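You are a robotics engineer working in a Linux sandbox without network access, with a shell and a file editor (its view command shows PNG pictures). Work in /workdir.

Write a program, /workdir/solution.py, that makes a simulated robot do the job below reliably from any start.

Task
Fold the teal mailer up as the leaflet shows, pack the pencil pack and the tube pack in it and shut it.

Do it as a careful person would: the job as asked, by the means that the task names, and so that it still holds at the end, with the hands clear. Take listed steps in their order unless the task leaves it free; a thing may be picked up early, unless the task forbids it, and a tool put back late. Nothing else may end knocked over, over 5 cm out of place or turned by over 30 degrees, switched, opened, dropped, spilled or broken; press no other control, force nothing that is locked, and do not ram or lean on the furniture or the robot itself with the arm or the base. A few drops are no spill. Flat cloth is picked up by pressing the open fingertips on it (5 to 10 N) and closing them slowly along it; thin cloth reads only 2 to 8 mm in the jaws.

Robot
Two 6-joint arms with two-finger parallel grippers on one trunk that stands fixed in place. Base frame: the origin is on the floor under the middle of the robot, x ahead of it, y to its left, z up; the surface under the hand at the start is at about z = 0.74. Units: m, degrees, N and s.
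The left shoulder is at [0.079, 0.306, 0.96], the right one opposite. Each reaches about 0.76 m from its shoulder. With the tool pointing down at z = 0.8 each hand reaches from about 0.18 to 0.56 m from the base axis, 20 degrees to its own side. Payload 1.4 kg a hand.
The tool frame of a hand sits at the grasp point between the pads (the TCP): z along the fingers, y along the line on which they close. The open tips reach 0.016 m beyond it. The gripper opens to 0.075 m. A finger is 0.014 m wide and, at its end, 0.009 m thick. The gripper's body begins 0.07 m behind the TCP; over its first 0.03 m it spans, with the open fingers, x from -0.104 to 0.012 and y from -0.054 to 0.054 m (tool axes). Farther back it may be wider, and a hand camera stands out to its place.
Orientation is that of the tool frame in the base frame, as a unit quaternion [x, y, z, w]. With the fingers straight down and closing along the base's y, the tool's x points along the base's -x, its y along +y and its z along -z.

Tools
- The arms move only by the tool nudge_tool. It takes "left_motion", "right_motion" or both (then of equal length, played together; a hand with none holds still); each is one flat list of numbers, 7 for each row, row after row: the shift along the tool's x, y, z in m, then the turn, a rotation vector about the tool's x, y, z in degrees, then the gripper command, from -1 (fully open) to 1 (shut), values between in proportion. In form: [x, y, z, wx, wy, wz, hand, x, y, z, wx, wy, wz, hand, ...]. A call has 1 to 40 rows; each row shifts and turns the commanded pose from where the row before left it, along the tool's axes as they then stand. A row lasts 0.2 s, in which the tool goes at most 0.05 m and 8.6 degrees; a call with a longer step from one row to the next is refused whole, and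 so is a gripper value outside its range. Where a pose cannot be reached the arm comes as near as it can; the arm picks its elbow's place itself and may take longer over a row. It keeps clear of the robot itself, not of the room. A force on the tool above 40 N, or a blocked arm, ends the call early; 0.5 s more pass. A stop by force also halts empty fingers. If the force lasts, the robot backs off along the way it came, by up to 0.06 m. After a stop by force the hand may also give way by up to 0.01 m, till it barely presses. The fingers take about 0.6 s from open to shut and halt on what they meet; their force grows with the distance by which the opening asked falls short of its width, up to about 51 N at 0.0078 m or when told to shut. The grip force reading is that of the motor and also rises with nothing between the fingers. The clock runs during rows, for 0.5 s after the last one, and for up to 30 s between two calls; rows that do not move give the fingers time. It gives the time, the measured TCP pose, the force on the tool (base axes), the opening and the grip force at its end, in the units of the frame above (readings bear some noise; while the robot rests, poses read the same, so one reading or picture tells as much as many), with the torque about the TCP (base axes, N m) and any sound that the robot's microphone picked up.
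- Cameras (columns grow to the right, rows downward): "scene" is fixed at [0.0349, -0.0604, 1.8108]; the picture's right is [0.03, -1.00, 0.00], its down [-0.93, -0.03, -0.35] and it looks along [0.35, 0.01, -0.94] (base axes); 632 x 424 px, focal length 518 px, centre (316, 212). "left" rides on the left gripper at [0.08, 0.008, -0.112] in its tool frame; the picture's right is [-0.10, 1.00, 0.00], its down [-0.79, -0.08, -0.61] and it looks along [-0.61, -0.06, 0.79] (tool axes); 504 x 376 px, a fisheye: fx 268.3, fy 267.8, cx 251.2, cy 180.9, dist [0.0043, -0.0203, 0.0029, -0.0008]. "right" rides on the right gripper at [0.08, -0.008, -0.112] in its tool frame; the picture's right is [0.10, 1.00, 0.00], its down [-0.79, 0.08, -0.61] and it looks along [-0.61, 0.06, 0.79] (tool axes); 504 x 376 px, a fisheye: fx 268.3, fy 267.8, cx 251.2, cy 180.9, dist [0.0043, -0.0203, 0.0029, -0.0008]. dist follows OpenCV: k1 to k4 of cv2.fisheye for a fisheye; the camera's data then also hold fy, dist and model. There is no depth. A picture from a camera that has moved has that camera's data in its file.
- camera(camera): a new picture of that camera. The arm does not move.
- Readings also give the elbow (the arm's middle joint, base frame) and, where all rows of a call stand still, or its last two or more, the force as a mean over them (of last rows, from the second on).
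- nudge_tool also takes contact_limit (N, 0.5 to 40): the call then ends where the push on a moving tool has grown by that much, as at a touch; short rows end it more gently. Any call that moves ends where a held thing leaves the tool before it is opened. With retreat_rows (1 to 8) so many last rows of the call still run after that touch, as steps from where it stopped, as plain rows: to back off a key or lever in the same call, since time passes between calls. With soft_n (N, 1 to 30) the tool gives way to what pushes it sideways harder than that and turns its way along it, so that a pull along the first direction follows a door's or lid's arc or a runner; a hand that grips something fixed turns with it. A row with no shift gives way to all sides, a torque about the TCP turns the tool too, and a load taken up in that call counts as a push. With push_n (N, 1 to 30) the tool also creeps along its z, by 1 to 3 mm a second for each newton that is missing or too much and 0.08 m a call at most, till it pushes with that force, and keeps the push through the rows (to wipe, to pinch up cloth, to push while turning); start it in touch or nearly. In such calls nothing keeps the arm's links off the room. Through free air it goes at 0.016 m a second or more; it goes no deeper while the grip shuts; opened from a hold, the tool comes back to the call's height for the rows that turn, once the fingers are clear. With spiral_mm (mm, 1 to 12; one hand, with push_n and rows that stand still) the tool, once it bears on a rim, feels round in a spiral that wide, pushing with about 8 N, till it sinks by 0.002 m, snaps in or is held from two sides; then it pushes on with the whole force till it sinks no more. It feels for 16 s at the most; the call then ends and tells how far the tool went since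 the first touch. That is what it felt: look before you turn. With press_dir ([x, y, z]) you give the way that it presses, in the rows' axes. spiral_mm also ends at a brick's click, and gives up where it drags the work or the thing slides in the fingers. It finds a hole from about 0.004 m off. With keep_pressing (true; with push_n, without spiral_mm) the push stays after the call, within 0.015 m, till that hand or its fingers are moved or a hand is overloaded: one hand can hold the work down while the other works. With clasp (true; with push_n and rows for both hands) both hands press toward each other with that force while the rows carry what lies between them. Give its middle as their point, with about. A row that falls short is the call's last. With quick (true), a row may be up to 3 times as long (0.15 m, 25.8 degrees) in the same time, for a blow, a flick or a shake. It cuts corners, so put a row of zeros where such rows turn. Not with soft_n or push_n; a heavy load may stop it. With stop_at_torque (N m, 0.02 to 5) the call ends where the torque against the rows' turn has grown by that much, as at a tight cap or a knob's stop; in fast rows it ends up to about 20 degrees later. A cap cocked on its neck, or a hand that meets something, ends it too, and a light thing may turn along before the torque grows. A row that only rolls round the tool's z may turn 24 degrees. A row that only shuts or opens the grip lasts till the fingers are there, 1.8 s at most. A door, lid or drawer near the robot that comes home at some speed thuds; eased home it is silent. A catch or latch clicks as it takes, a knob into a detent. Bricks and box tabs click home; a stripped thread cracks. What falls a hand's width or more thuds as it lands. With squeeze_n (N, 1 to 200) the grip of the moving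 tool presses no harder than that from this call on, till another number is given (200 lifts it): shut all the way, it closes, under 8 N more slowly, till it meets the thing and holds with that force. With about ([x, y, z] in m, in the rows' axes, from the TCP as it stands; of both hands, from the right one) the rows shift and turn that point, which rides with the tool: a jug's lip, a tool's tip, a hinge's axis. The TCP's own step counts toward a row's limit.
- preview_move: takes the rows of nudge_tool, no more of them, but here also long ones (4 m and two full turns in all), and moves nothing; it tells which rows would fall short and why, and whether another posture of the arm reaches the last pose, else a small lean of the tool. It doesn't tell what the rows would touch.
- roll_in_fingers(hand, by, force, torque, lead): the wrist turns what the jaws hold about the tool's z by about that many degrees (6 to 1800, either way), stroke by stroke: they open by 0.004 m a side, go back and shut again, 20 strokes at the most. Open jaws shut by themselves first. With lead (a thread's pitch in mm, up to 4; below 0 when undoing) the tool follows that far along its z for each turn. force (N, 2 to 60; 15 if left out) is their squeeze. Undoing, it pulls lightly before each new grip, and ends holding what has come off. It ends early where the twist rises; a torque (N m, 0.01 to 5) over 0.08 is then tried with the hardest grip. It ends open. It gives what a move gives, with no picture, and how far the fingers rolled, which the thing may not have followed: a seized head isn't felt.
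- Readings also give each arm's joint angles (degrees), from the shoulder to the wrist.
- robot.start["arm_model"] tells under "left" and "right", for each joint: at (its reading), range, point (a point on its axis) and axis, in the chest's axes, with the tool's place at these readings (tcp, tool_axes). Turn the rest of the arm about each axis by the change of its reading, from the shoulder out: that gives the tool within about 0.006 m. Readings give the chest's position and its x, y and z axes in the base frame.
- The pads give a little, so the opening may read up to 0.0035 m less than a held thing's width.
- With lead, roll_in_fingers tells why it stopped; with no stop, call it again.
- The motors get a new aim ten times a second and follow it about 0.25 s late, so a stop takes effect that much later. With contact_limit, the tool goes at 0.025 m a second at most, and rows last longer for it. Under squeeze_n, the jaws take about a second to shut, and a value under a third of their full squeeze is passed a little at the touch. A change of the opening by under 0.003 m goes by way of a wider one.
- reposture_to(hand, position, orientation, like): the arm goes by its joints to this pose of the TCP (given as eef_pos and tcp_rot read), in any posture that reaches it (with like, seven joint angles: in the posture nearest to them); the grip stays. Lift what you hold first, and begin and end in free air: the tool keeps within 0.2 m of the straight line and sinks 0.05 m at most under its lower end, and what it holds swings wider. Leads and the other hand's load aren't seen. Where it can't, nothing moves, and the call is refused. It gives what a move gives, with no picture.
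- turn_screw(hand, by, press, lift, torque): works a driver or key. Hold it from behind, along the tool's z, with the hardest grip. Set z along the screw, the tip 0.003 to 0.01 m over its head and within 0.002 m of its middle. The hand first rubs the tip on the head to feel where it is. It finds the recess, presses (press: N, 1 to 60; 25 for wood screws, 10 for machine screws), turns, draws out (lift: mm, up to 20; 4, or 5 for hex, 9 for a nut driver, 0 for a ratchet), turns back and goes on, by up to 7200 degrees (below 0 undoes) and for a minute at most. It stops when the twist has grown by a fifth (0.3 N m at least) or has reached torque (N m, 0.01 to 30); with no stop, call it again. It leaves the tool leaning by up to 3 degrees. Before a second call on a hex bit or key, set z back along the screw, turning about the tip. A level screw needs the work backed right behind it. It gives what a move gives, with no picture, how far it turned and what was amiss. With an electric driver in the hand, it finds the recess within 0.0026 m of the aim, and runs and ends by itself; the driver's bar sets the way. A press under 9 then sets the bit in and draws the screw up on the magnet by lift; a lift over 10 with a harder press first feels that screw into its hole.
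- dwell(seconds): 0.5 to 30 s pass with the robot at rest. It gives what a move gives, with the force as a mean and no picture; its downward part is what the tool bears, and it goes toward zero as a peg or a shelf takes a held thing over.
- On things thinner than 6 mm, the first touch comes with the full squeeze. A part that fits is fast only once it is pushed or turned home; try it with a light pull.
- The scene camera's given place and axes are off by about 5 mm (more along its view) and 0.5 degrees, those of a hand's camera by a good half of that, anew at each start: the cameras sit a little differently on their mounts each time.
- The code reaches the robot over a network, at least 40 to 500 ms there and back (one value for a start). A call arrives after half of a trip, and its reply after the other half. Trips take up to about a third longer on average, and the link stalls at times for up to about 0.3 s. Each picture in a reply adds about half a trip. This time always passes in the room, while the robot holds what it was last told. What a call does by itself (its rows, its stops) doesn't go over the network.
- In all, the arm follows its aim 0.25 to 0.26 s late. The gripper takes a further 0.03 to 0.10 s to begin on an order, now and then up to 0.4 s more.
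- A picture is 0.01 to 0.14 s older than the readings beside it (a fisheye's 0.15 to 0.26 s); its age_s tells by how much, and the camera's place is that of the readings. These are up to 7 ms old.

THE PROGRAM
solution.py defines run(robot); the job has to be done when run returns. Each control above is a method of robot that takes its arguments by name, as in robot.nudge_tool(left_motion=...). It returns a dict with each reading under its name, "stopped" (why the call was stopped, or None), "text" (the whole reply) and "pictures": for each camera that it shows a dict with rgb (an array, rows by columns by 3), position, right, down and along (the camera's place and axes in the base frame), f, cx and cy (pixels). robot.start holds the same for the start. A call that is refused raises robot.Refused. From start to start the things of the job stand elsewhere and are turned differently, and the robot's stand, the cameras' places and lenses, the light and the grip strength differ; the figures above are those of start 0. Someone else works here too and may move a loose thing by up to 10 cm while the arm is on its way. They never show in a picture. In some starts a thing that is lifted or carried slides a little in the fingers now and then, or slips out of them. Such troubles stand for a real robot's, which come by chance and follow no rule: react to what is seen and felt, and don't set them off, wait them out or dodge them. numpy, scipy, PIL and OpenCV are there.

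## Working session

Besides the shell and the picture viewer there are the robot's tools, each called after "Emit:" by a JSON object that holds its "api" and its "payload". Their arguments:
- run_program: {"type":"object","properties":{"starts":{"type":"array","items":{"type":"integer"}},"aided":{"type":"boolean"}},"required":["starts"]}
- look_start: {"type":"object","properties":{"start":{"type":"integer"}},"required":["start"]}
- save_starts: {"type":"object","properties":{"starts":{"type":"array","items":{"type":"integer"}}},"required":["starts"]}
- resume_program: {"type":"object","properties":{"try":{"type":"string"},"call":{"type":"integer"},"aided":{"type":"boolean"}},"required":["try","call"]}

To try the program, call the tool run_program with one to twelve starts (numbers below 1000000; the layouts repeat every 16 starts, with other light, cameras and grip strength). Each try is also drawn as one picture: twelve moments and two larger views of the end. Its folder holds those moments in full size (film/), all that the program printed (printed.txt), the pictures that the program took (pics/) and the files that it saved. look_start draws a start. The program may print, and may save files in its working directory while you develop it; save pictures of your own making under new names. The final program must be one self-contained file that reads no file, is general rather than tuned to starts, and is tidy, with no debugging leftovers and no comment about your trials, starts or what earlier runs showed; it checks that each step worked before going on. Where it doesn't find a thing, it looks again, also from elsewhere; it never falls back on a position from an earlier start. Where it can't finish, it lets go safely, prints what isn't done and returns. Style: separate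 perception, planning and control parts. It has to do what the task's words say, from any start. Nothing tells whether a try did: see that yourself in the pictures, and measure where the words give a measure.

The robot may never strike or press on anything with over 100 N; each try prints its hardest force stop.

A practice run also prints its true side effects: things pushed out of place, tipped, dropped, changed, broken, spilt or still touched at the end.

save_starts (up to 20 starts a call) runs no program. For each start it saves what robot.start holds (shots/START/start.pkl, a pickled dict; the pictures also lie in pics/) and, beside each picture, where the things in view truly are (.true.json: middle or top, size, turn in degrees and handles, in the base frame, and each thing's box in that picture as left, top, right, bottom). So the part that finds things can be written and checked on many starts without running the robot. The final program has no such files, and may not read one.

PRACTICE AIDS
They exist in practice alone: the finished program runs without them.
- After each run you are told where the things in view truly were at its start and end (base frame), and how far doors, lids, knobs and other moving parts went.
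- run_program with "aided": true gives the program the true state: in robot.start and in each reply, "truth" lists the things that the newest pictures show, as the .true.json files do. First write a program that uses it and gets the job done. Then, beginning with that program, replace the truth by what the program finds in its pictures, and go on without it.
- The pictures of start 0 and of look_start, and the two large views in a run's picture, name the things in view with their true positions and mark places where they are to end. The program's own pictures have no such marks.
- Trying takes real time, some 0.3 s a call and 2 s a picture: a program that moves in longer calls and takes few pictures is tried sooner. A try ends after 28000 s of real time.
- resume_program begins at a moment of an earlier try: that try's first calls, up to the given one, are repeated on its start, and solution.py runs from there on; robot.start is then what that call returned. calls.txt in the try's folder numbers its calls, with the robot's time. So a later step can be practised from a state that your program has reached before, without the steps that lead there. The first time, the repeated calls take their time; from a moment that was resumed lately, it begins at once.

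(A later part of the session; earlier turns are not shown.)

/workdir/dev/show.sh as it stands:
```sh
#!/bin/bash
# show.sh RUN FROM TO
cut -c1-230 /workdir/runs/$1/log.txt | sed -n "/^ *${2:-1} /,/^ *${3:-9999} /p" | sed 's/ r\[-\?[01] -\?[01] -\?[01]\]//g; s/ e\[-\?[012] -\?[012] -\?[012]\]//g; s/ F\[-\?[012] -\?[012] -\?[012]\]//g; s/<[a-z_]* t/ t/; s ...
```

```bash
cd /workdir; sed -n '/^class Belief/,$p' src/b_perception.py
```

```text
class Belief:
    """Gaussian belief about the mailer's place and creases, and the errors of arms and scene camera."""

    PLACE, ANGLES, SCENE, SIZE = slice(0, 6), slice(6, 22), slice(34, 40), 46
    JOINTS = {"left": slice(22, 28), "right": slice(28, 34)}
    LOCAL = slice(40, 46)
    LOCAL_SPREAD = np.array([2.5 * MM] * 3 + [np.radians(0.5)] * 3)

    def __init__(self):
        self.x = np.zeros(self.SIZE)
        spread = np.zeros(self.SIZE)
        spread[self.PLACE] = [0.02, 0.02, 0.3 * MM, 0.002, 0.002, 0.1]
        spread[self.ANGLES] = np.radians(0.3)
        spread[22:34] = np.radians([1, 1.5, 1.5, 2, 1.5, 1.5] * 2)
        spread[self.SCENE] = [5 * MM, 5 * MM, 10 * MM] + [np.radians(0.5)] * 3
        spread[self.LOCAL] = self.LOCAL_SPREAD
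        self.P = np.diag(spread ** 2)

    def place(self, x=None):
        p = (self.x if x is None else x)[self.PLACE]
        return pose(p[:3] + [0, 0, TABLE], exp_rot([p[3], p[4], 0]) @ exp_rot([0, 0, p[5]]))

    def angle(self, name):
        return float(np.degrees(self.x[self.ANGLES][INDEX[name] - 1]))

    def points(self):
        return mailer_points(self.place(), self.x[self.ANGLES])

    def loosen(self, k, value, spread):
        self.x[k] = value
        self.P[k, :], self.P[:, k] = 0, 0
        self.P[k, k] = spread ** 2

    def expect_angle(self, name, degrees, spread):
        self.loosen(self.ANGLES.start + INDEX[name] - 1, np.radians(degrees), np.radians(spread))

    def expect_place(self, M, shift, degrees):
        values = (M[0, 3], M[1, 3], 0, 0, 0, np.radians(yaw_of(M)))
        for k, spread in enumerate((shift, shift, 0.3 * MM, 0.004, 0.004, np.radians(degrees))):
            self.loosen(k, values[k], spread)

    def disturb(self, shift, degrees):
        for k, spread in ((0, shift), (1, shift), (5, np.radians(degrees))):
            self.P[k, k] += spread ** 2

    def tool(self, hand, q, x=None):
        x = self.x if x is None else x
        return nudged(KINEMATICS[hand].forward(q + x[self.JOINTS[hand]]), x[self.LOCAL])


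class View:
    """A picture, the arms' joint angles and openings as it was taken, and the hand and mount of its camera."""

    def __init__(self, picture, arms, hand=None, mount=None):
        self.picture, self.arms, self.hand, self.mount = picture, arms, hand, mount


class Sighting:
    """One view, to be explained by a state near the belief."""

    def __init__(self, belief, view, room):
        self.belief = belief = copy.deepcopy(belief)
        self.picture, self.hand, self.mount = view.picture, view.hand, view.mount
        self.q = view.arms[self.hand][0] if self.hand else None
        for k, spread in zip(range(belief.LOCAL.start, belief.SIZE), belief.LOCAL_SPREAD):
            belief.loosen(k, 0.0, spread)
        arms = {h: (q + belief.x[belief.JOINTS[h]], belief.tool(h, q), opening) for h, (q, opening) in view.arms.items()}
        camera = self.camera(belief.x)
        self.free, leaflet = robot_mask(self.picture, camera, arms, self.hand), room.leaflet
        packs = [cv2.convexHull(self.picture.project(camera, corners).astype(np.float32))[:, 0]
                 for corners in room.solids(belief.place()) if ((corners - camera[:3, 3]) @ camera[:3, 2]).min() > 0]
        self.clear = self.free & (cv2.dilate(fill(self.free.shape, packs), np.ones((11, 11))) == 0)
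        ground = self.picture.on_level(camera, self.picture.grid(4), TABLE)[..., :2]
        table = (ground[..., 0] < 0.95) & (abs(ground[..., 1]) < 0.9)
        if len(leaflet):
            faces = ConvexHull(np.vstack([leaflet, leaflet + 9 * (leaflet - camera[:2, 3])])).equations
            table &= (ground @ faces[:, :2].T + faces[:, 2]).max(2) > 0
        self.table = cv2.resize(table.astype(np.uint8), self.clear.shape[::-1], interpolation=cv2.INTER_NEAREST) > 0

    def camera(self, x):
        if self.hand:
            return self.belief.tool(self.hand, self.q, x) @ self.mount
        return nudged(self.picture.given, x[Belief.SCENE])

    def outline(self, x):
        """The visible borders at state x, and how far each moves across itself per unit of the state."""
        b, camera = self.belief, self.camera(x)
        poses = panel_poses(b.place(x), x[b.ANGLES])
        o = Outline(self.picture, camera, poses, self.clear)

        def about(origin):
            return np.hstack([o.gain, np.cross(o.points - origin, o.gain)])

        J = np.zeros((len(o.points), b.SIZE))
        J[:, b.PLACE] = about(b.place(x)[:3, 3])
        for k, panel in enumerate(PANELS[1:], 1):
            moment = np.cross(o.points - apply(poses[k], panel.hinge), o.gain)
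            J[:, b.ANGLES.start + k - 1] = moment @ (poses[k][:3, :3] @ panel.axis) * CARRIED[o.panel, k - 1]
        if self.hand:
            J[:, b.LOCAL] = -about(b.tool(self.hand, self.q, x)[:3, 3])
            J[:, b.JOINTS[self.hand]] = J[:, b.LOCAL] @ KINEMATICS[self.hand].jacobian(self.q + x[b.JOINTS[self.hand]])
        else:
            J[:, b.SCENE] = -about(camera[:3, 3])
        return o, J

    def search(self, x, random, trials=150):
        """The best of many guesses, each built by trusting a few edges in turn."""
        o, J = self.outline(x)
        if len(J) < 10:
            return x
        P0 = self.belief.P
        reach = float(np.clip(np.ceil(2.5 * np.sqrt(((J @ P0) * J).sum(1).max())), 4, 70))
        t, strength = o.response(self.picture, self.clear, reach)
        peaks = strength * (strength >= np.roll(strength, 1, 1)) * (strength >= np.roll(strength, -1, 1)) * (strength > 0.2)
        wide = cv2.GaussianBlur(cv2.dilate(np.minimum(strength * 2, 1).astype(np.float32), np.ones((1, 3))), (9, 1), 2)
        rows, best, best_score = np.arange(len(J)), x, -np.inf
        information = np.linalg.inv(P0)
        for _ in range(trials):
            d, P = self.belief.x - x, P0.copy()
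            for _ in range(14):
                variance = ((J @ P) * J).sum(1) + 1
                i = random.choice(len(J), p=np.minimum(variance, 30) / np.minimum(variance, 30).sum())
                odds = peaks[i] * np.exp(-0.5 * (t - J[i] @ d) ** 2 / variance[i])
                if random.random() * (odds.sum() + 0.03) < odds.sum():
                    gain = P @ J[i] / variance[i]
                    d = d + gain * (random.choice(t, p=odds / odds.sum()) - J[i] @ d)
                    P -= np.outer(gain, gain) * variance[i]
            column = np.clip(np.round((J @ d - t[0]) * 2).astype(int), 0, len(t) - 1)
            off = x + d - self.belief.x
            score = wide[rows, column] @ o.weight - 0.5 * off @ information @ off
            if score > best_score:
                best, best_score = x + d, score
        return best

    def refine(self, x, widths=(4, 3, 2, 1.5, 1, 1)):
        """Pull the borders onto the nearest edges; gives the state, its covariance and each border's match."""
        information = np.linalg.inv(self.belief.P)
        for width in widths:
            o, J = self.outline(x)
            t, strength = o.response(self.picture, self.clear, 3 * width + 1)
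            best = (strength * np.exp(-0.5 * (t / (1.5 * width)) ** 2)).argmax(1)
            top = strength[np.arange(len(J)), best]
            near = np.maximum(strength - 0.6 * top[:, None], 0) * (abs(t - t[best][:, None]) <= 1.5)
            gap = near @ t / (near.sum(1) + 1e-9)
            found = np.clip(top * 4 - 0.4, 0, 1)
            d = np.zeros(len(x))
            for _ in range(3):
                match = found / (1 + ((gap - J @ d) / width) ** 2)
                w = match * o.weight / 1.5 ** 2
                A = information + J.T @ (J * w[:, None])
                d = np.linalg.solve(A, J.T @ (w * gap) + information @ (self.belief.x - x))
            x = x + d
        return x, np.linalg.inv(A), o, match

    def silhouette(self, x):
        """The areas (m2) where picture and state both show the mailer, and where only one of them does."""
        b, camera = self.belief, self.camera(x)
        poses = panel_poses(b.place(x), x[b.ANGLES])
        drawn = fill(self.clear.shape, [self.picture.project(camera, apply(T, rim)) for T, rim in zip(poses, RIMS)]) > 0
        teal = self.picture.teal > TEAL
        differ = (drawn & ~teal | teal & ~drawn & self.table) & self.clear
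        differ = cv2.morphologyEx(differ.astype(np.uint8), cv2.MORPH_OPEN, np.ones((3, 3)))
        pixel = (np.linalg.norm(camera[:3, 3] - b.place(x)[:3, 3]) / self.picture.focal[0]) ** 2
        return (drawn & teal & self.clear).sum() * pixel, differ.sum() * pixel

    def merit(self, x):
        """How well a state explains the picture's edges and its teal."""
        b, camera = self.belief, self.camera(x)
        o = Outline(self.picture, camera, panel_poses(b.place(x), x[b.ANGLES]), self.clear)
        t, strength = o.response(self.picture, self.clear, 5)
        found = (np.minimum(strength * 2.5, 1) * np.exp(-0.5 * (t / 3) ** 2)).max(1)
        return (found - 0.4) @ o.weight - self.silhouette(x)[1] / (40 * MM * MM)

    def scan(self, x, k):
        """The state with the one crease k turned to where it best explains the picture."""
        mean, spread = self.belief.x[k], np.sqrt(self.belief.P[k, k])
        low, high = np.clip(mean + np.array([-2.5, 2.5]) * spread, *PANELS[k - Belief.ANGLES.start + 1].span)
        options = np.tile(x, (int((high - low) / np.radians(5)) + 2, 1))
        options[:, k] = np.linspace(low, high, len(options))
        return max(options, key=lambda y: self.merit(y) - ((y[k] - mean) / spread) ** 2)

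    def fit(self, random):
        """Explain the picture; creases that are hardly known are first tried all along their range."""
        b = self.belief
        vague = [k for k in range(b.ANGLES.start, b.ANGLES.stop) if b.P[k, k] > np.radians(11) ** 2]
        guesses = [self.refine(self.search(b.x, random), (4, 3))[0] for _ in range(3)]
        x = max(guesses, key=self.merit)
        for k in vague + vague[:-1]:
            x = self.scan(x, k)
        guesses = [self.refine(x), self.refine(self.search(x, random, 60))]
        return Fit(self, *max(guesses, key=lambda guess: self.merit(guess[0])))


class Fit:
    """A state found in a picture, its covariance, and whether it can be trusted."""

    def __init__(self, sighting, x, P, outline, match):
        self.sighting, self.x, self.P, self.outline, self.match = sighting, x, P, outline, match
        shared, differing = sighting.silhouette(x)
        self.agreement = shared / (shared + differing + 1e-9)
        self.support = outline.weight @ (match > 0.4)
        self.share = self.support / (outline.weight.sum() + 1e-9)
        self.merit = sighting.merit(x)
        self.sound = self.support > 25 and self.share > 0.5 and self.agreement > 0.75
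        self.good = self.sound and self.share > 0.65 and self.agreement > 0.93
        self.camera = sighting.camera(x)
        shown, found = (np.bincount(outline.panel, outline.weight * outline.open_air * w, len(PANELS)) for w in (1, match > 0.4))
        self.amiss = [panel.name for panel, a, b in zip(PANELS[1:], shown[1:], found[1:]) if a > 5 and b < 0.35 * a]
```

```bash
cd /workdir; sed -n '1,/^class Pack\b/p' src/b1_finding.py | head -120; sed -n '/^class Room/,$p' src/b1_finding.py | head -5; grep -n "^def \|^class " src/b1_finding.py src/b_perception.py
```

```text
from b_perception import *


class Chart:
    """A picture redrawn as a plan of the things at one height."""

    def __init__(self, sighting, height, step, middle=(0.47, 0.0), half=(0.39, 0.7)):
        self.picture, self.camera = sighting.picture, sighting.camera(sighting.belief.x)
        self.height, self.step, self.origin = height, step, np.subtract(middle, half)
        xs, ys = (np.arange(0, 2 * h, step) + o for h, o in zip(half, self.origin))
        self.points = np.stack([*np.meshgrid(xs, ys, indexing="ij"), np.full((len(xs), len(ys)), height)], -1)
        self.pixels = self.picture.project(self.camera, self.points).astype(np.float32)
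        self.seen = self.draw(sighting.free & sighting.table) > 0.99

    def draw(self, channel):
        return cv2.remap(channel.astype(np.float32), self.pixels, None, cv2.INTER_LINEAR)

    def cells(self, points):
        """The columns and rows that these points cover."""
        eye = self.camera[:3, 3]
        cast_down = eye + (points - eye) * (eye[2] - self.height) / np.maximum(eye[2] - points[..., 2:], 0.02)
        return ((cast_down[..., :2] - self.origin) / self.step)[..., ::-1]

    def mailer(self, M, angles):
        return [self.cells(apply(T, panel.outline)) for T, panel in zip(panel_poses(M, angles), PANELS)]


def locate_mailer(sighting):
    """Where a mailer with the believed creases best covers the teal of a picture, and the share that it covers."""
    chart, angles = Chart(sighting, TABLE, 5 * MM), sighting.belief.x[Belief.ANGLES]
    votes = (np.where(chart.draw(sighting.picture.teal) > TEAL, 1, -1) * chart.seen).astype(np.float32)
    size = 2 * int(0.3 / chart.step) + 1
    near = cv2.boxFilter(np.maximum(votes, 0), -1, (size // 3, size // 3), borderType=cv2.BORDER_CONSTANT)
    spot, yaws = chart.points[np.unravel_index(near.argmax(), near.shape)], range(-180, 180, 6)
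    for _ in range(2):
        results = []
        for yaw in yaws:
            shape = fill((size, size), [cells - chart.cells(spot) + size // 2 for cells in chart.mailer(table_pose(*spot[:2], yaw), angles)])
            score = cv2.filter2D(votes, -1, shape.astype(np.float32), borderType=cv2.BORDER_CONSTANT)
            results.append((score.max(), yaw, score.argmax(), shape.sum()))
        best = max(results)
        spot = chart.points.reshape(-1, 3)[best[2]]
        yaws = {result[1] + d for result in sorted(results)[-8:] for d in (-2, 0, 2)}
    return table_pose(*spot[:2], best[1]), best[0] / (best[3] + 1)


def track(belief, view, room, random):
    """The best fit to a view: near the belief, else farther from it, else wherever the teal is."""
    fit = Sighting(belief, view, room).fit(random)
    if fit.amiss or not fit.good:
        loose = copy.deepcopy(belief)
        for name in fit.amiss[:4]:
            loose.expect_angle(name, belief.angle(name), 20)
        if fit.agreement < 0.93 or fit.share < 0.6:
            loose.disturb(0.02, 8)
        fit = max(fit, Sighting(loose, view, room).fit(random), key=lambda f: f.merit + 6 * (f is fit))
        if fit.agreement < 0.85 or not fit.sound:
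            loose = copy.deepcopy(belief)
            loose.expect_place(locate_mailer(fit.sighting)[0], 0.015, 6)
            fit = max(fit, Sighting(loose, view, room).fit(random), key=lambda f: f.merit + 15 * (f is fit))
    return fit


def find_leaflet(sighting):
    """Points on the leaflet's lowest drawings: the teal that is not the mailer's."""
    chart, belief = Chart(sighting, TABLE + 0.015, 4 * MM, (0.65, 0), (0.3, 0.7)), sighting.belief
    mailer = fill(chart.seen.shape, chart.mailer(belief.place(), belief.x[Belief.ANGLES]))
    rest = (chart.draw(sighting.picture.teal) > 0.22) & chart.seen & (cv2.dilate(mailer, np.ones((9, 9))) == 0)
    rest = cv2.morphologyEx(rest.astype(np.uint8), cv2.MORPH_OPEN, np.ones((4, 4)))
    count, labels = cv2.connectedComponents(cv2.dilate(rest, np.ones((25, 25))))
    if rest.sum() < 100:
        return np.zeros((0, 2))
    drawings = chart.points[(labels == 1 + np.bincount(labels[rest > 0])[1:].argmax()) & (rest > 0), :2]
    return drawings[drawings[:, 0] < drawings[:, 0].min() + 0.08]


def find_table_edge(sighting):
    """How far ahead the table begins: the farthest long straight border before the robot."""
    chart = Chart(sighting, TABLE, 4 * MM, (0.23, 0), (0.15, 0.6))
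    colour = np.log(chart.draw(sighting.picture.rgb) + 12)
    usable = chart.seen & (cv2.dilate(chart.draw(sighting.picture.teal), np.ones((3, 3))) < 0.2)
    change = abs(colour[4:] - colour[:-4]).max(2)
    for row in reversed(range(len(change))):
        both = usable[row] & usable[row + 4]
        if both.sum() > 30 and np.median(change[row, both]) > 0.12:
            return float(chart.points[row, 0, 0])
    return float(chart.points[0, 0, 0])


class Pack:
class Room:
    """What stands around the mailer: the table's near edge, the leaflet's footprint, and the packs outside and in it."""

    def __init__(self):
        self.edge, self.foot, self.leaflet = 0.0, 0.9, np.zeros((0, 2))
src/b1_finding.py:4:class Chart:
src/b1_finding.py:28:def locate_mailer(sighting):
src/b1_finding.py:47:def track(belief, view, room, random):
src/b1_finding.py:64:def find_leaflet(sighting):
src/b1_finding.py:77:def find_table_edge(sighting):
src/b1_finding.py:90:class Pack:
src/b1_finding.py:105:def pack_peaks(chart, pack, yaws):
src/b1_finding.py:133:def find_pack(sighting, pack, room, base=TABLE, near=None, radius=0.16):
src/b1_finding.py:148:class Room:
src/b_perception.py:9:class Picture:
src/b_perception.py:59:def nominal_mount(hand):
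src/b_perception.py:64:def find_mount(picture, hand):
src/b_perception.py:100:def gripper_solids(opening):
src/b_perception.py:108:def robot_mask(picture, camera, arms, own=None):
src/b_perception.py:139:def _outline_samples():
src/b_perception.py:161:def fill(shape, polygons):
src/b_perception.py:168:def cast(poses, eye, rays):
src/b_perception.py:179:class Outline:
src/b_perception.py:224:class Belief:
src/b_perception.py:274:class View:
src/b_perception.py:281:class Sighting:
src/b_perception.py:417:class Fit:
```

```bash
cd /workdir; grep -h -B3 "robot's body" runs/076_start7/log.txt | cut -c1-420 | head -12; grep -h -B2 "other arm" runs/076_start5/log.txt | cut -c1-330 | head -5; grep -h "SETBACK" runs/076_*/log.txt | cut -c1-110 | sort | uniq -c | sort -rn
```

```text
71 _call:2<approach t162/326 [319 -85 -146]  |R[-29 -33 19] e[1 -1 -3] r[0 -0 -0] F[-0 0 0] w74.8 
   72 LOOK right approach:5<pinch good n78 s0.94 a0.99 loc[-0 1 -0] dM[-5 -5 -1] in- 31/23  1.3s
73 _call:2<retire t167/335 [319 -87 -146]  |R[121 149 235] e[-0 -1 1] r[0 0 0] F[-1 -1 0] w74.8 
74 _call:2<approach t172/338 [319 -87 -146]  |L[-29 -135 20] e[1 -2 5] r[-1 -0 0] F[-1 -1 2] w35.7 {'left hand out of reach, approached as far as the arm can': "row 15 (row 15: the arm would meet the robot's body; short by 0.007 m and 0.0 degrees)"}
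SETBACK approach:4<clamp the left hand fell short: row 15 (row 15: the arm would meet the robot's body; short by 0.007 m and 0.0 degrees)
75 _call:2<let_go t172/339 [319 -87 -146]  |L[-29 -114 35] e[0 42 -76] r[-0 -0 -0] F[0 0 2] w35.7 {'left hand out of reach, approached as far as the arm can': "row 1 (row 1: the arm would meet the robot's body; short by 0.006 m and 1.0 degrees)"}
   75 LOOK left front_wall:5 good n89 s0.97 a0.99 loc[0 1 1] dM[-6 -4 0]   1.3s
STEP 2 stand the back wall call 75 t174 wall 351 [376 -39 180] front=76 fe+=-2 fe-=-2 tuck=30* pen[414 357 748 -179 0] tub[605 -475 748 69 0]
76 _call:2<approach t177/355 [376 -39 180]  |L[33 -235 194] e[13 -215 151] r[-20 8 -15] F[2 -1 -1] w74.9 {'left hand out of reach, approached as far as the arm can': 'row 4 (row 4: the arm would meet the other arm; short by 0.013 m and 1.0 degrees)'}
SETBACK approach:4<crease_back the left hand fell short: row 4 (row 4: the arm would meet the other arm; short by 0.013 m and 1.0 degrees)
     17 SETBACK roll_wall:17<side_wall the side wall is not doubled up in the jaws
      3 SETBACK tip_up:18<pinch stopped in row 14 (right hand): the held thing left the tool; the commanded pose is no
      3 SETBACK roll_wall:14<side_wall the left hand fell short: row 10 (row 10: the arm would meet the other arm; sho
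      3 SETBACK check_grip:1<take the pencil pack is not in the jaws
      2 SETBACK tip_up:18<pinch stopped in row 15 (right hand): the held thing left the tool; the commanded pose is no
      1 SETBACK turn_wing:8<shut the left wing is not folded against the lid
      1 SETBACK set_aside:2<park stopped in row 3 (right hand): the held thing left the tool; the commanded pose is no
      1 SETBACK retire:5<hop the right hand fell short: row 2 (row 2: the arm would meet the other arm; short by 0.014
      1 SETBACK joints_for:2<rows the left hand cannot reach [0.532 0.149 0.787]
      1 SETBACK joints_for:2<rows the left hand cannot reach [0.53  0.145 0.774]
      1 SETBACK joints_for:2<rows the left hand cannot reach [0.529 0.148 0.785]
      1 SETBACK joints_for:2<rows the left hand cannot reach [0.529 0.142 0.774]
      1 SETBACK joints_for:2<rows the left hand cannot reach [0.527 0.147 0.785]
      1 SETBACK approach:5<roll_wall the right hand's camera does not find the mailer
      1 SETBACK approach:4<crease_back the right hand fell short: row 4 (row 4: the arm would meet the other arm; shor
      1 SETBACK approach:4<crease_back the left hand fell short: row 4 (row 4: the arm would meet the other arm; short
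      1 SETBACK approach:4<clamp the left hand fell short: row 15 (row 15: the arm would meet the robot's body; short 
```

```bash
cd /workdir; dev/show.sh 076_start11 233 330 | grep -v "PACK" | cut -c1-190 | awk 'NR<14 || /STEP|SETBACK/ || NR>48' | head -70
```

```text
233 _call:2 t564/1416 [413 6 -90]  |L[-79 -13 5] e[-1 -6 -7] F[-0 0 7] w9.0 |R[86 -8 27] e[1 2 8] w9.1 
234 _call:2 t566/1423 [413 6 -90] in+=99 top+=81 |L[-79 -13 5] e[-1 -6 -7] F[-0 1 8] w9.0 |R[87 -8 13] e[3 1 4] F[1 -0 17] w9.6 {'heard': 'click'}
235 _call:2 t569/1428 [413 6 -90] be-=81 fe-=88 in-=68 out-=52 top-=40 |L[-79 -28 84] w30.1 |R[87 -9 12] e[2 1 3] F[-0 -0 15] w9.4 
236 _call:2 t572/1432 [413 6 -90]  |R[88 -27 91] w30.2 
STEP 5 click the side walls home call 236 t572 wall 1432 [413 6 -90] back=82* be+=89 be-=81 front=84 fe+=89 fe-=88 in+=99 in-=68 lid=-43* out+=90 out-=52 top+=80 top-=40 tuck=11* pen[425 355
237 _call:2 t575/1434 [413 6 -90]  |L[-260 -113 235] e[1 0 3] w75.2 
238 _call:2 t579/1437 [413 6 -90]  |R[81 -1 106] w0.0 
   239 LOOK right approach:5<press_ridge good n116 s0.77 a0.98 loc[2 0 -3] dM[-2 -7 0] front 89/84 in- 103/68 top+ 76/80  2.2s
240 _call:2 t583/1444 [413 6 -90]  |R[81 -2 67] w0.0 
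241 _call:2 t584/1445 [413 6 -90]  |R[83 -6 59] e[2 -6 -3] F[1 -0 7] w0.0 
242 _call:2 t585/1447 [413 6 -90]  |R[84 -6 58] e[3 -6 -4] F[-0 -0 14] w0.0 
243 _call:2 t586/1450 [413 6 -90]  |R[85 -9 56] e[4 -9 -6] r[-2 -1 0] F[1 0 19] w0.0 
244 _call:2 t588/1454 [413 6 -90]  |R[81 -0 106] w0.0 
STEP 6 put the pencil pack in call 259 t618 wall 1510 [412 6 -90] back=84 be+=89* be-=80 front=84 fe+=89* fe-=88 in+=99 in-=68 lid=-43 out+=90* out-=46 top+=80 top-=40 tuck=11 pen[425 355 74
STEP 7 put the tube pack in call 269 t641 wall 1537 [412 6 -90] back=84 be+=89 be-=80 front=84 fe+=89 fe-=88 in+=99 in-=68 lid=-43 out+=90 out-=46 top+=80 top-=40* tuck=11* pen[8 -1 11 -0 0]
STEP 8 shut the lid call 280 t671 wall 1569 [412 6 -90] back=84 be+=89 be-=80 front=84 fe+=89 fe-=88 in+=99 in-=68 lid=-43 out+=90 out-=46* top+=80 top-=40* tuck=11* pen[8 -1 11 -0 0]in tub[
281 _call:2 t675/1571 [412 6 -90]  |R[276 -111 232] w74.6 
282 _call:2 t679/1574 [412 6 -90]  |L[-37 -53 83] w35.0 
   283 LOOK left approach:5<hold_front sound n80 s0.57 a0.97 loc[0 -0 -4] dM[-6 -14 -1] be- 90/80 front 88/84 in- 46/68 out- 51/46 top+ 73/80 top- 73/40  2.7s
284 _call:2 t683/1581 [412 6 -90]  |L[-39 -52 22] w35.0 
285 _call:2 t685/1584 [407 5 -91] front=91 pen[8 1 11 -0 0]in tub[10 -3 28 1 0]in |L[-39 -50 22] w2.7 
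286 _call:2 t686/1585 [407 5 -91]  pen[8 1 12 -0 0]in tub[10 -3 28 1 0]in |L[-39 -52 20] F[1 0 11] w2.7 
287 _call:2 t688/1588 [401 15 -100]  pen[7 0 12 -0 0]in tub[10 -3 29 1 0]in |L[-58 -48 22] F[3 1 -1] w2.7 
288 _call:2 t689/1590 [400 16 -101]  pen[8 2 12 1 0]in tub[11 -3 29 2 0]in |L[-59 -50 21] F[1 -0 7] w2.7 
289 _call:2 t692/1594 [400 16 -101]  pen[8 2 12 1 0]in tub[10 -3 29 2 0]in |L[-38 -53 22] F[2 1 5] w2.7 |R[138 118 157] w74.6 
   290 LOOK right approach:5<stand good n87 s0.85 a0.95 dM[-1 -6 1] be- 90/80 in- 45/68 out- 51/46 top+ 73/80 top- 73/40  1.3s
291 _call:2 t696/1602 [400 16 -101]  pen[8 1 11 1 0]in tub[10 -3 28 2 0]in |L[-45 -54 22] F[2 2 7] w2.7 |R[44 107 101] e[2 -4 -1] w74.6 
292 _call:2 t699/1608 [400 16 -101]tilt1 be-=87 lid=-8 wing+=2 pen[8 1 13 1 1]in tub[10 -4 30 2 1]in |L[-45 -54 22] F[0 2 6] w2.7 |R[53 59 116] e[3 5 1] w40.7 
293 _call:2 t700/1611 [399 16 -101]tilt1 lid=-2 tuck=2 wing+=1 pen[8 2 12 1 1]in tub[10 -3 29 1 1]in |L[-45 -54 22] F[1 1 6] w2.7 |R[54 52 114] e[4 -1 -1] w2.2 
294 _call:2 t701/1613 [399 16 -101]  pen[8 2 11 1 0]in tub[10 -3 28 1 0]in |L[-45 -54 22] F[3 2 4] w2.7 |R[56 53 111] e[6 0 -3] F[3 -0 5] w2.2 
295 _call:2 t704/1618 [399 16 -101]  pen[8 2 11 -0 0]in tub[10 -3 28 1 0]in |L[-73 -53 97] w30.5 |R[55 52 111] e[5 -0 -3] F[1 -1 7] w2.2 
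296 _call:2 t712/1628 [399 16 -101] back=91 |L[-128 73 163] w0.0 |R[55 52 111] e[5 -0 -3] F[1 -2 6] w2.2 
   297 LOOK left approach:5<turn_wing sound n59 s0.88 a0.90 loc[2 -2 3] dM[-4 -8 1] in- 45/68 top+ 73/80 top- 72/40  2.3s
298 _call:2 t716/1637 [399 16 -101]  pen[7 1 11 -0 0]in tub[10 -3 28 1 0]in |L[-112 73 117] w0.0 |R[57 55 111] e[5 -0 -3] F[0 -2 6] w2.2 
299 _call:2 t718/1640 [388 17 -97] back=88 be-=84 lid=2 wing-=20 pen[8 1 12 -0 0]in tub[11 -4 29 1 0]in |L[-108 54 115] e[-10 9 -0] r[2 0 1] F[-6 5 -1] w39.9 |R[57 51 111] e[5 -4 -3] r[-1 -0
300 _call:2 t720/1645 [390 16 -101] be-=82 in-=73 lid=5 out-=54 top-=42 wing-=112 pen[8 1 12 1 0]in tub[10 -3 29 2 0]in |L[-62 46 113] e[-0 3 -2] F[-3 1 -1] w42.4 |R[58 53 111] e[6 -2 -4] F[
301 _call:2 t722/1648 [390 16 -100] in-=68 out-=52 top-=40 wing-=172 pen[8 0 12 1 0]in tub[10 -3 29 2 0]in |L[-62 49 114] e[-2 -1 -5] w2.6 |R[58 53 111] e[6 -2 -3] F[1 -1 6] w2.3 
SETBACK turn_wing:8 the left wing is not folded against the lid
END [390 16 -100] back=88* be+=89 be-=82 front=90* fe+=90* fe-=88* in+=100 in-=68 lid=4 out+=90 out-=52 top+=80 top-=40 wing-=172 pen[8 0 12 1 0]in tub[10 -3 29 2 0]in
wall {'nudge_tool': 1371, 'camera': 130, 'reposture_to': 3} cpu 123 rss 141
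```

```bash
cd /workdir; grep -B7 "SETBACK retire" runs/076_*/log.txt | cut -c1-250; grep -n "def crease_back" -B1 -A8 src/d_skills.py | head -3; grep -h -A12 "SETBACK tip_up" runs/076_start1/log.txt | cut -c1-200 | head -3;  grep -h -B5 "SETBACK tip_up" runs/076_start[123]/log.txt | cut -c1-150
```

```text
runs/076_start4/log.txt-14 _call:2<tip_up t44/117 [530 -36 60] tuck=12 |R[-38 187 -4] e[-3 1 -5] r[-0 1 -1] F[-1 1 24] w67.6 
runs/076_start4/log.txt-15 _call:2<tip_up t48/127 [532 -37 60] tuck=56 |R[-39 193 -12] e[-4 10 -12] r[1 1 1] F[0 4 16] w45.1 
runs/076_start4/log.txt-16 _call:2<tip_up t50/130 [532 -37 60] tuck=27 |R[-38 210 7] e[-3 14 7] r[4 1 -0] F[-0 -0 14] w73.8 
runs/076_start4/log.txt-17 _call:2<tip_up t53/133 [534 -38 61]  |R[-33 197 71] e[2 0 2] r[0 -0 -0] F[-3 0 -0] w74.8 
runs/076_start4/log.txt-18 _call:2<approach t54/135 [534 -38 61]  |R[-35 186 20] e[-0 3 -2] r[0 0 0] F[-1 -1 1] w74.8 
runs/076_start4/log.txt-   19 LOOK right approach:5<pinch good n103 s0.86 a1.00 loc[-0 -0 -1] dM[2 -2 -1]   1.6s
runs/076_start4/log.txt-20 _call:2<retire t58/141 [534 -38 61]  |R[-32 233 52] e[287 142 -182] r[-3 1 35] F[2 0 -1] w74.8 {'right hand out of reach, approached as far as the arm can': 'row 2 (row 2: the arm would meet the other arm; short by 0.014 m 
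runs/076_start4/log.txt:SETBACK retire:5<hop the right hand fell short: row 2 (row 2: the arm would meet the other arm; short by 0.014 m and 0.0 degrees)
111-
112:    def crease_back(self, side):
113-        """With the floor held down, pull the back wall up by the tuck and push it far over by the lid."""
57 _call:2<tip_up t150/292 [338 -79 37]  |R[-29 -34 5] e[1 -1 2] r[-0 0 0] F[2 1 5] w74.9 
58 _call:2<tip_up t152/296 [338 -79 37]  |R[-30 -35 1] e[0 -2 -0] r[-2 0 0] F[-0 5 28] w74.4 
59 _call:2<tip_up t154/302 [340 -81 38]  |R[-30 -38 1] e[0 -4 -0] r[-2 0 0] F[0 2 27] w64.2 
60 _call:2<tip_up t157/309 [340 -81 38] front=16 |R[-29 -38 1] e[1 1 -0] r[0 -0 0] F[-0 -1 25] w63.8 
61 _call:2<tip_up t161/321 [338 -80 38] front=23 |R[-33 -47 4] e[-3 -10 3] r[-3 2 1] F[1 0 -1] w52.0 {'stopped': 'stopped in row 14 (right hand): the 
SETBACK tip_up:18<pinch stopped in row 14 (right hand): the held thing left the tool; the commanded pose is now the measured one
```

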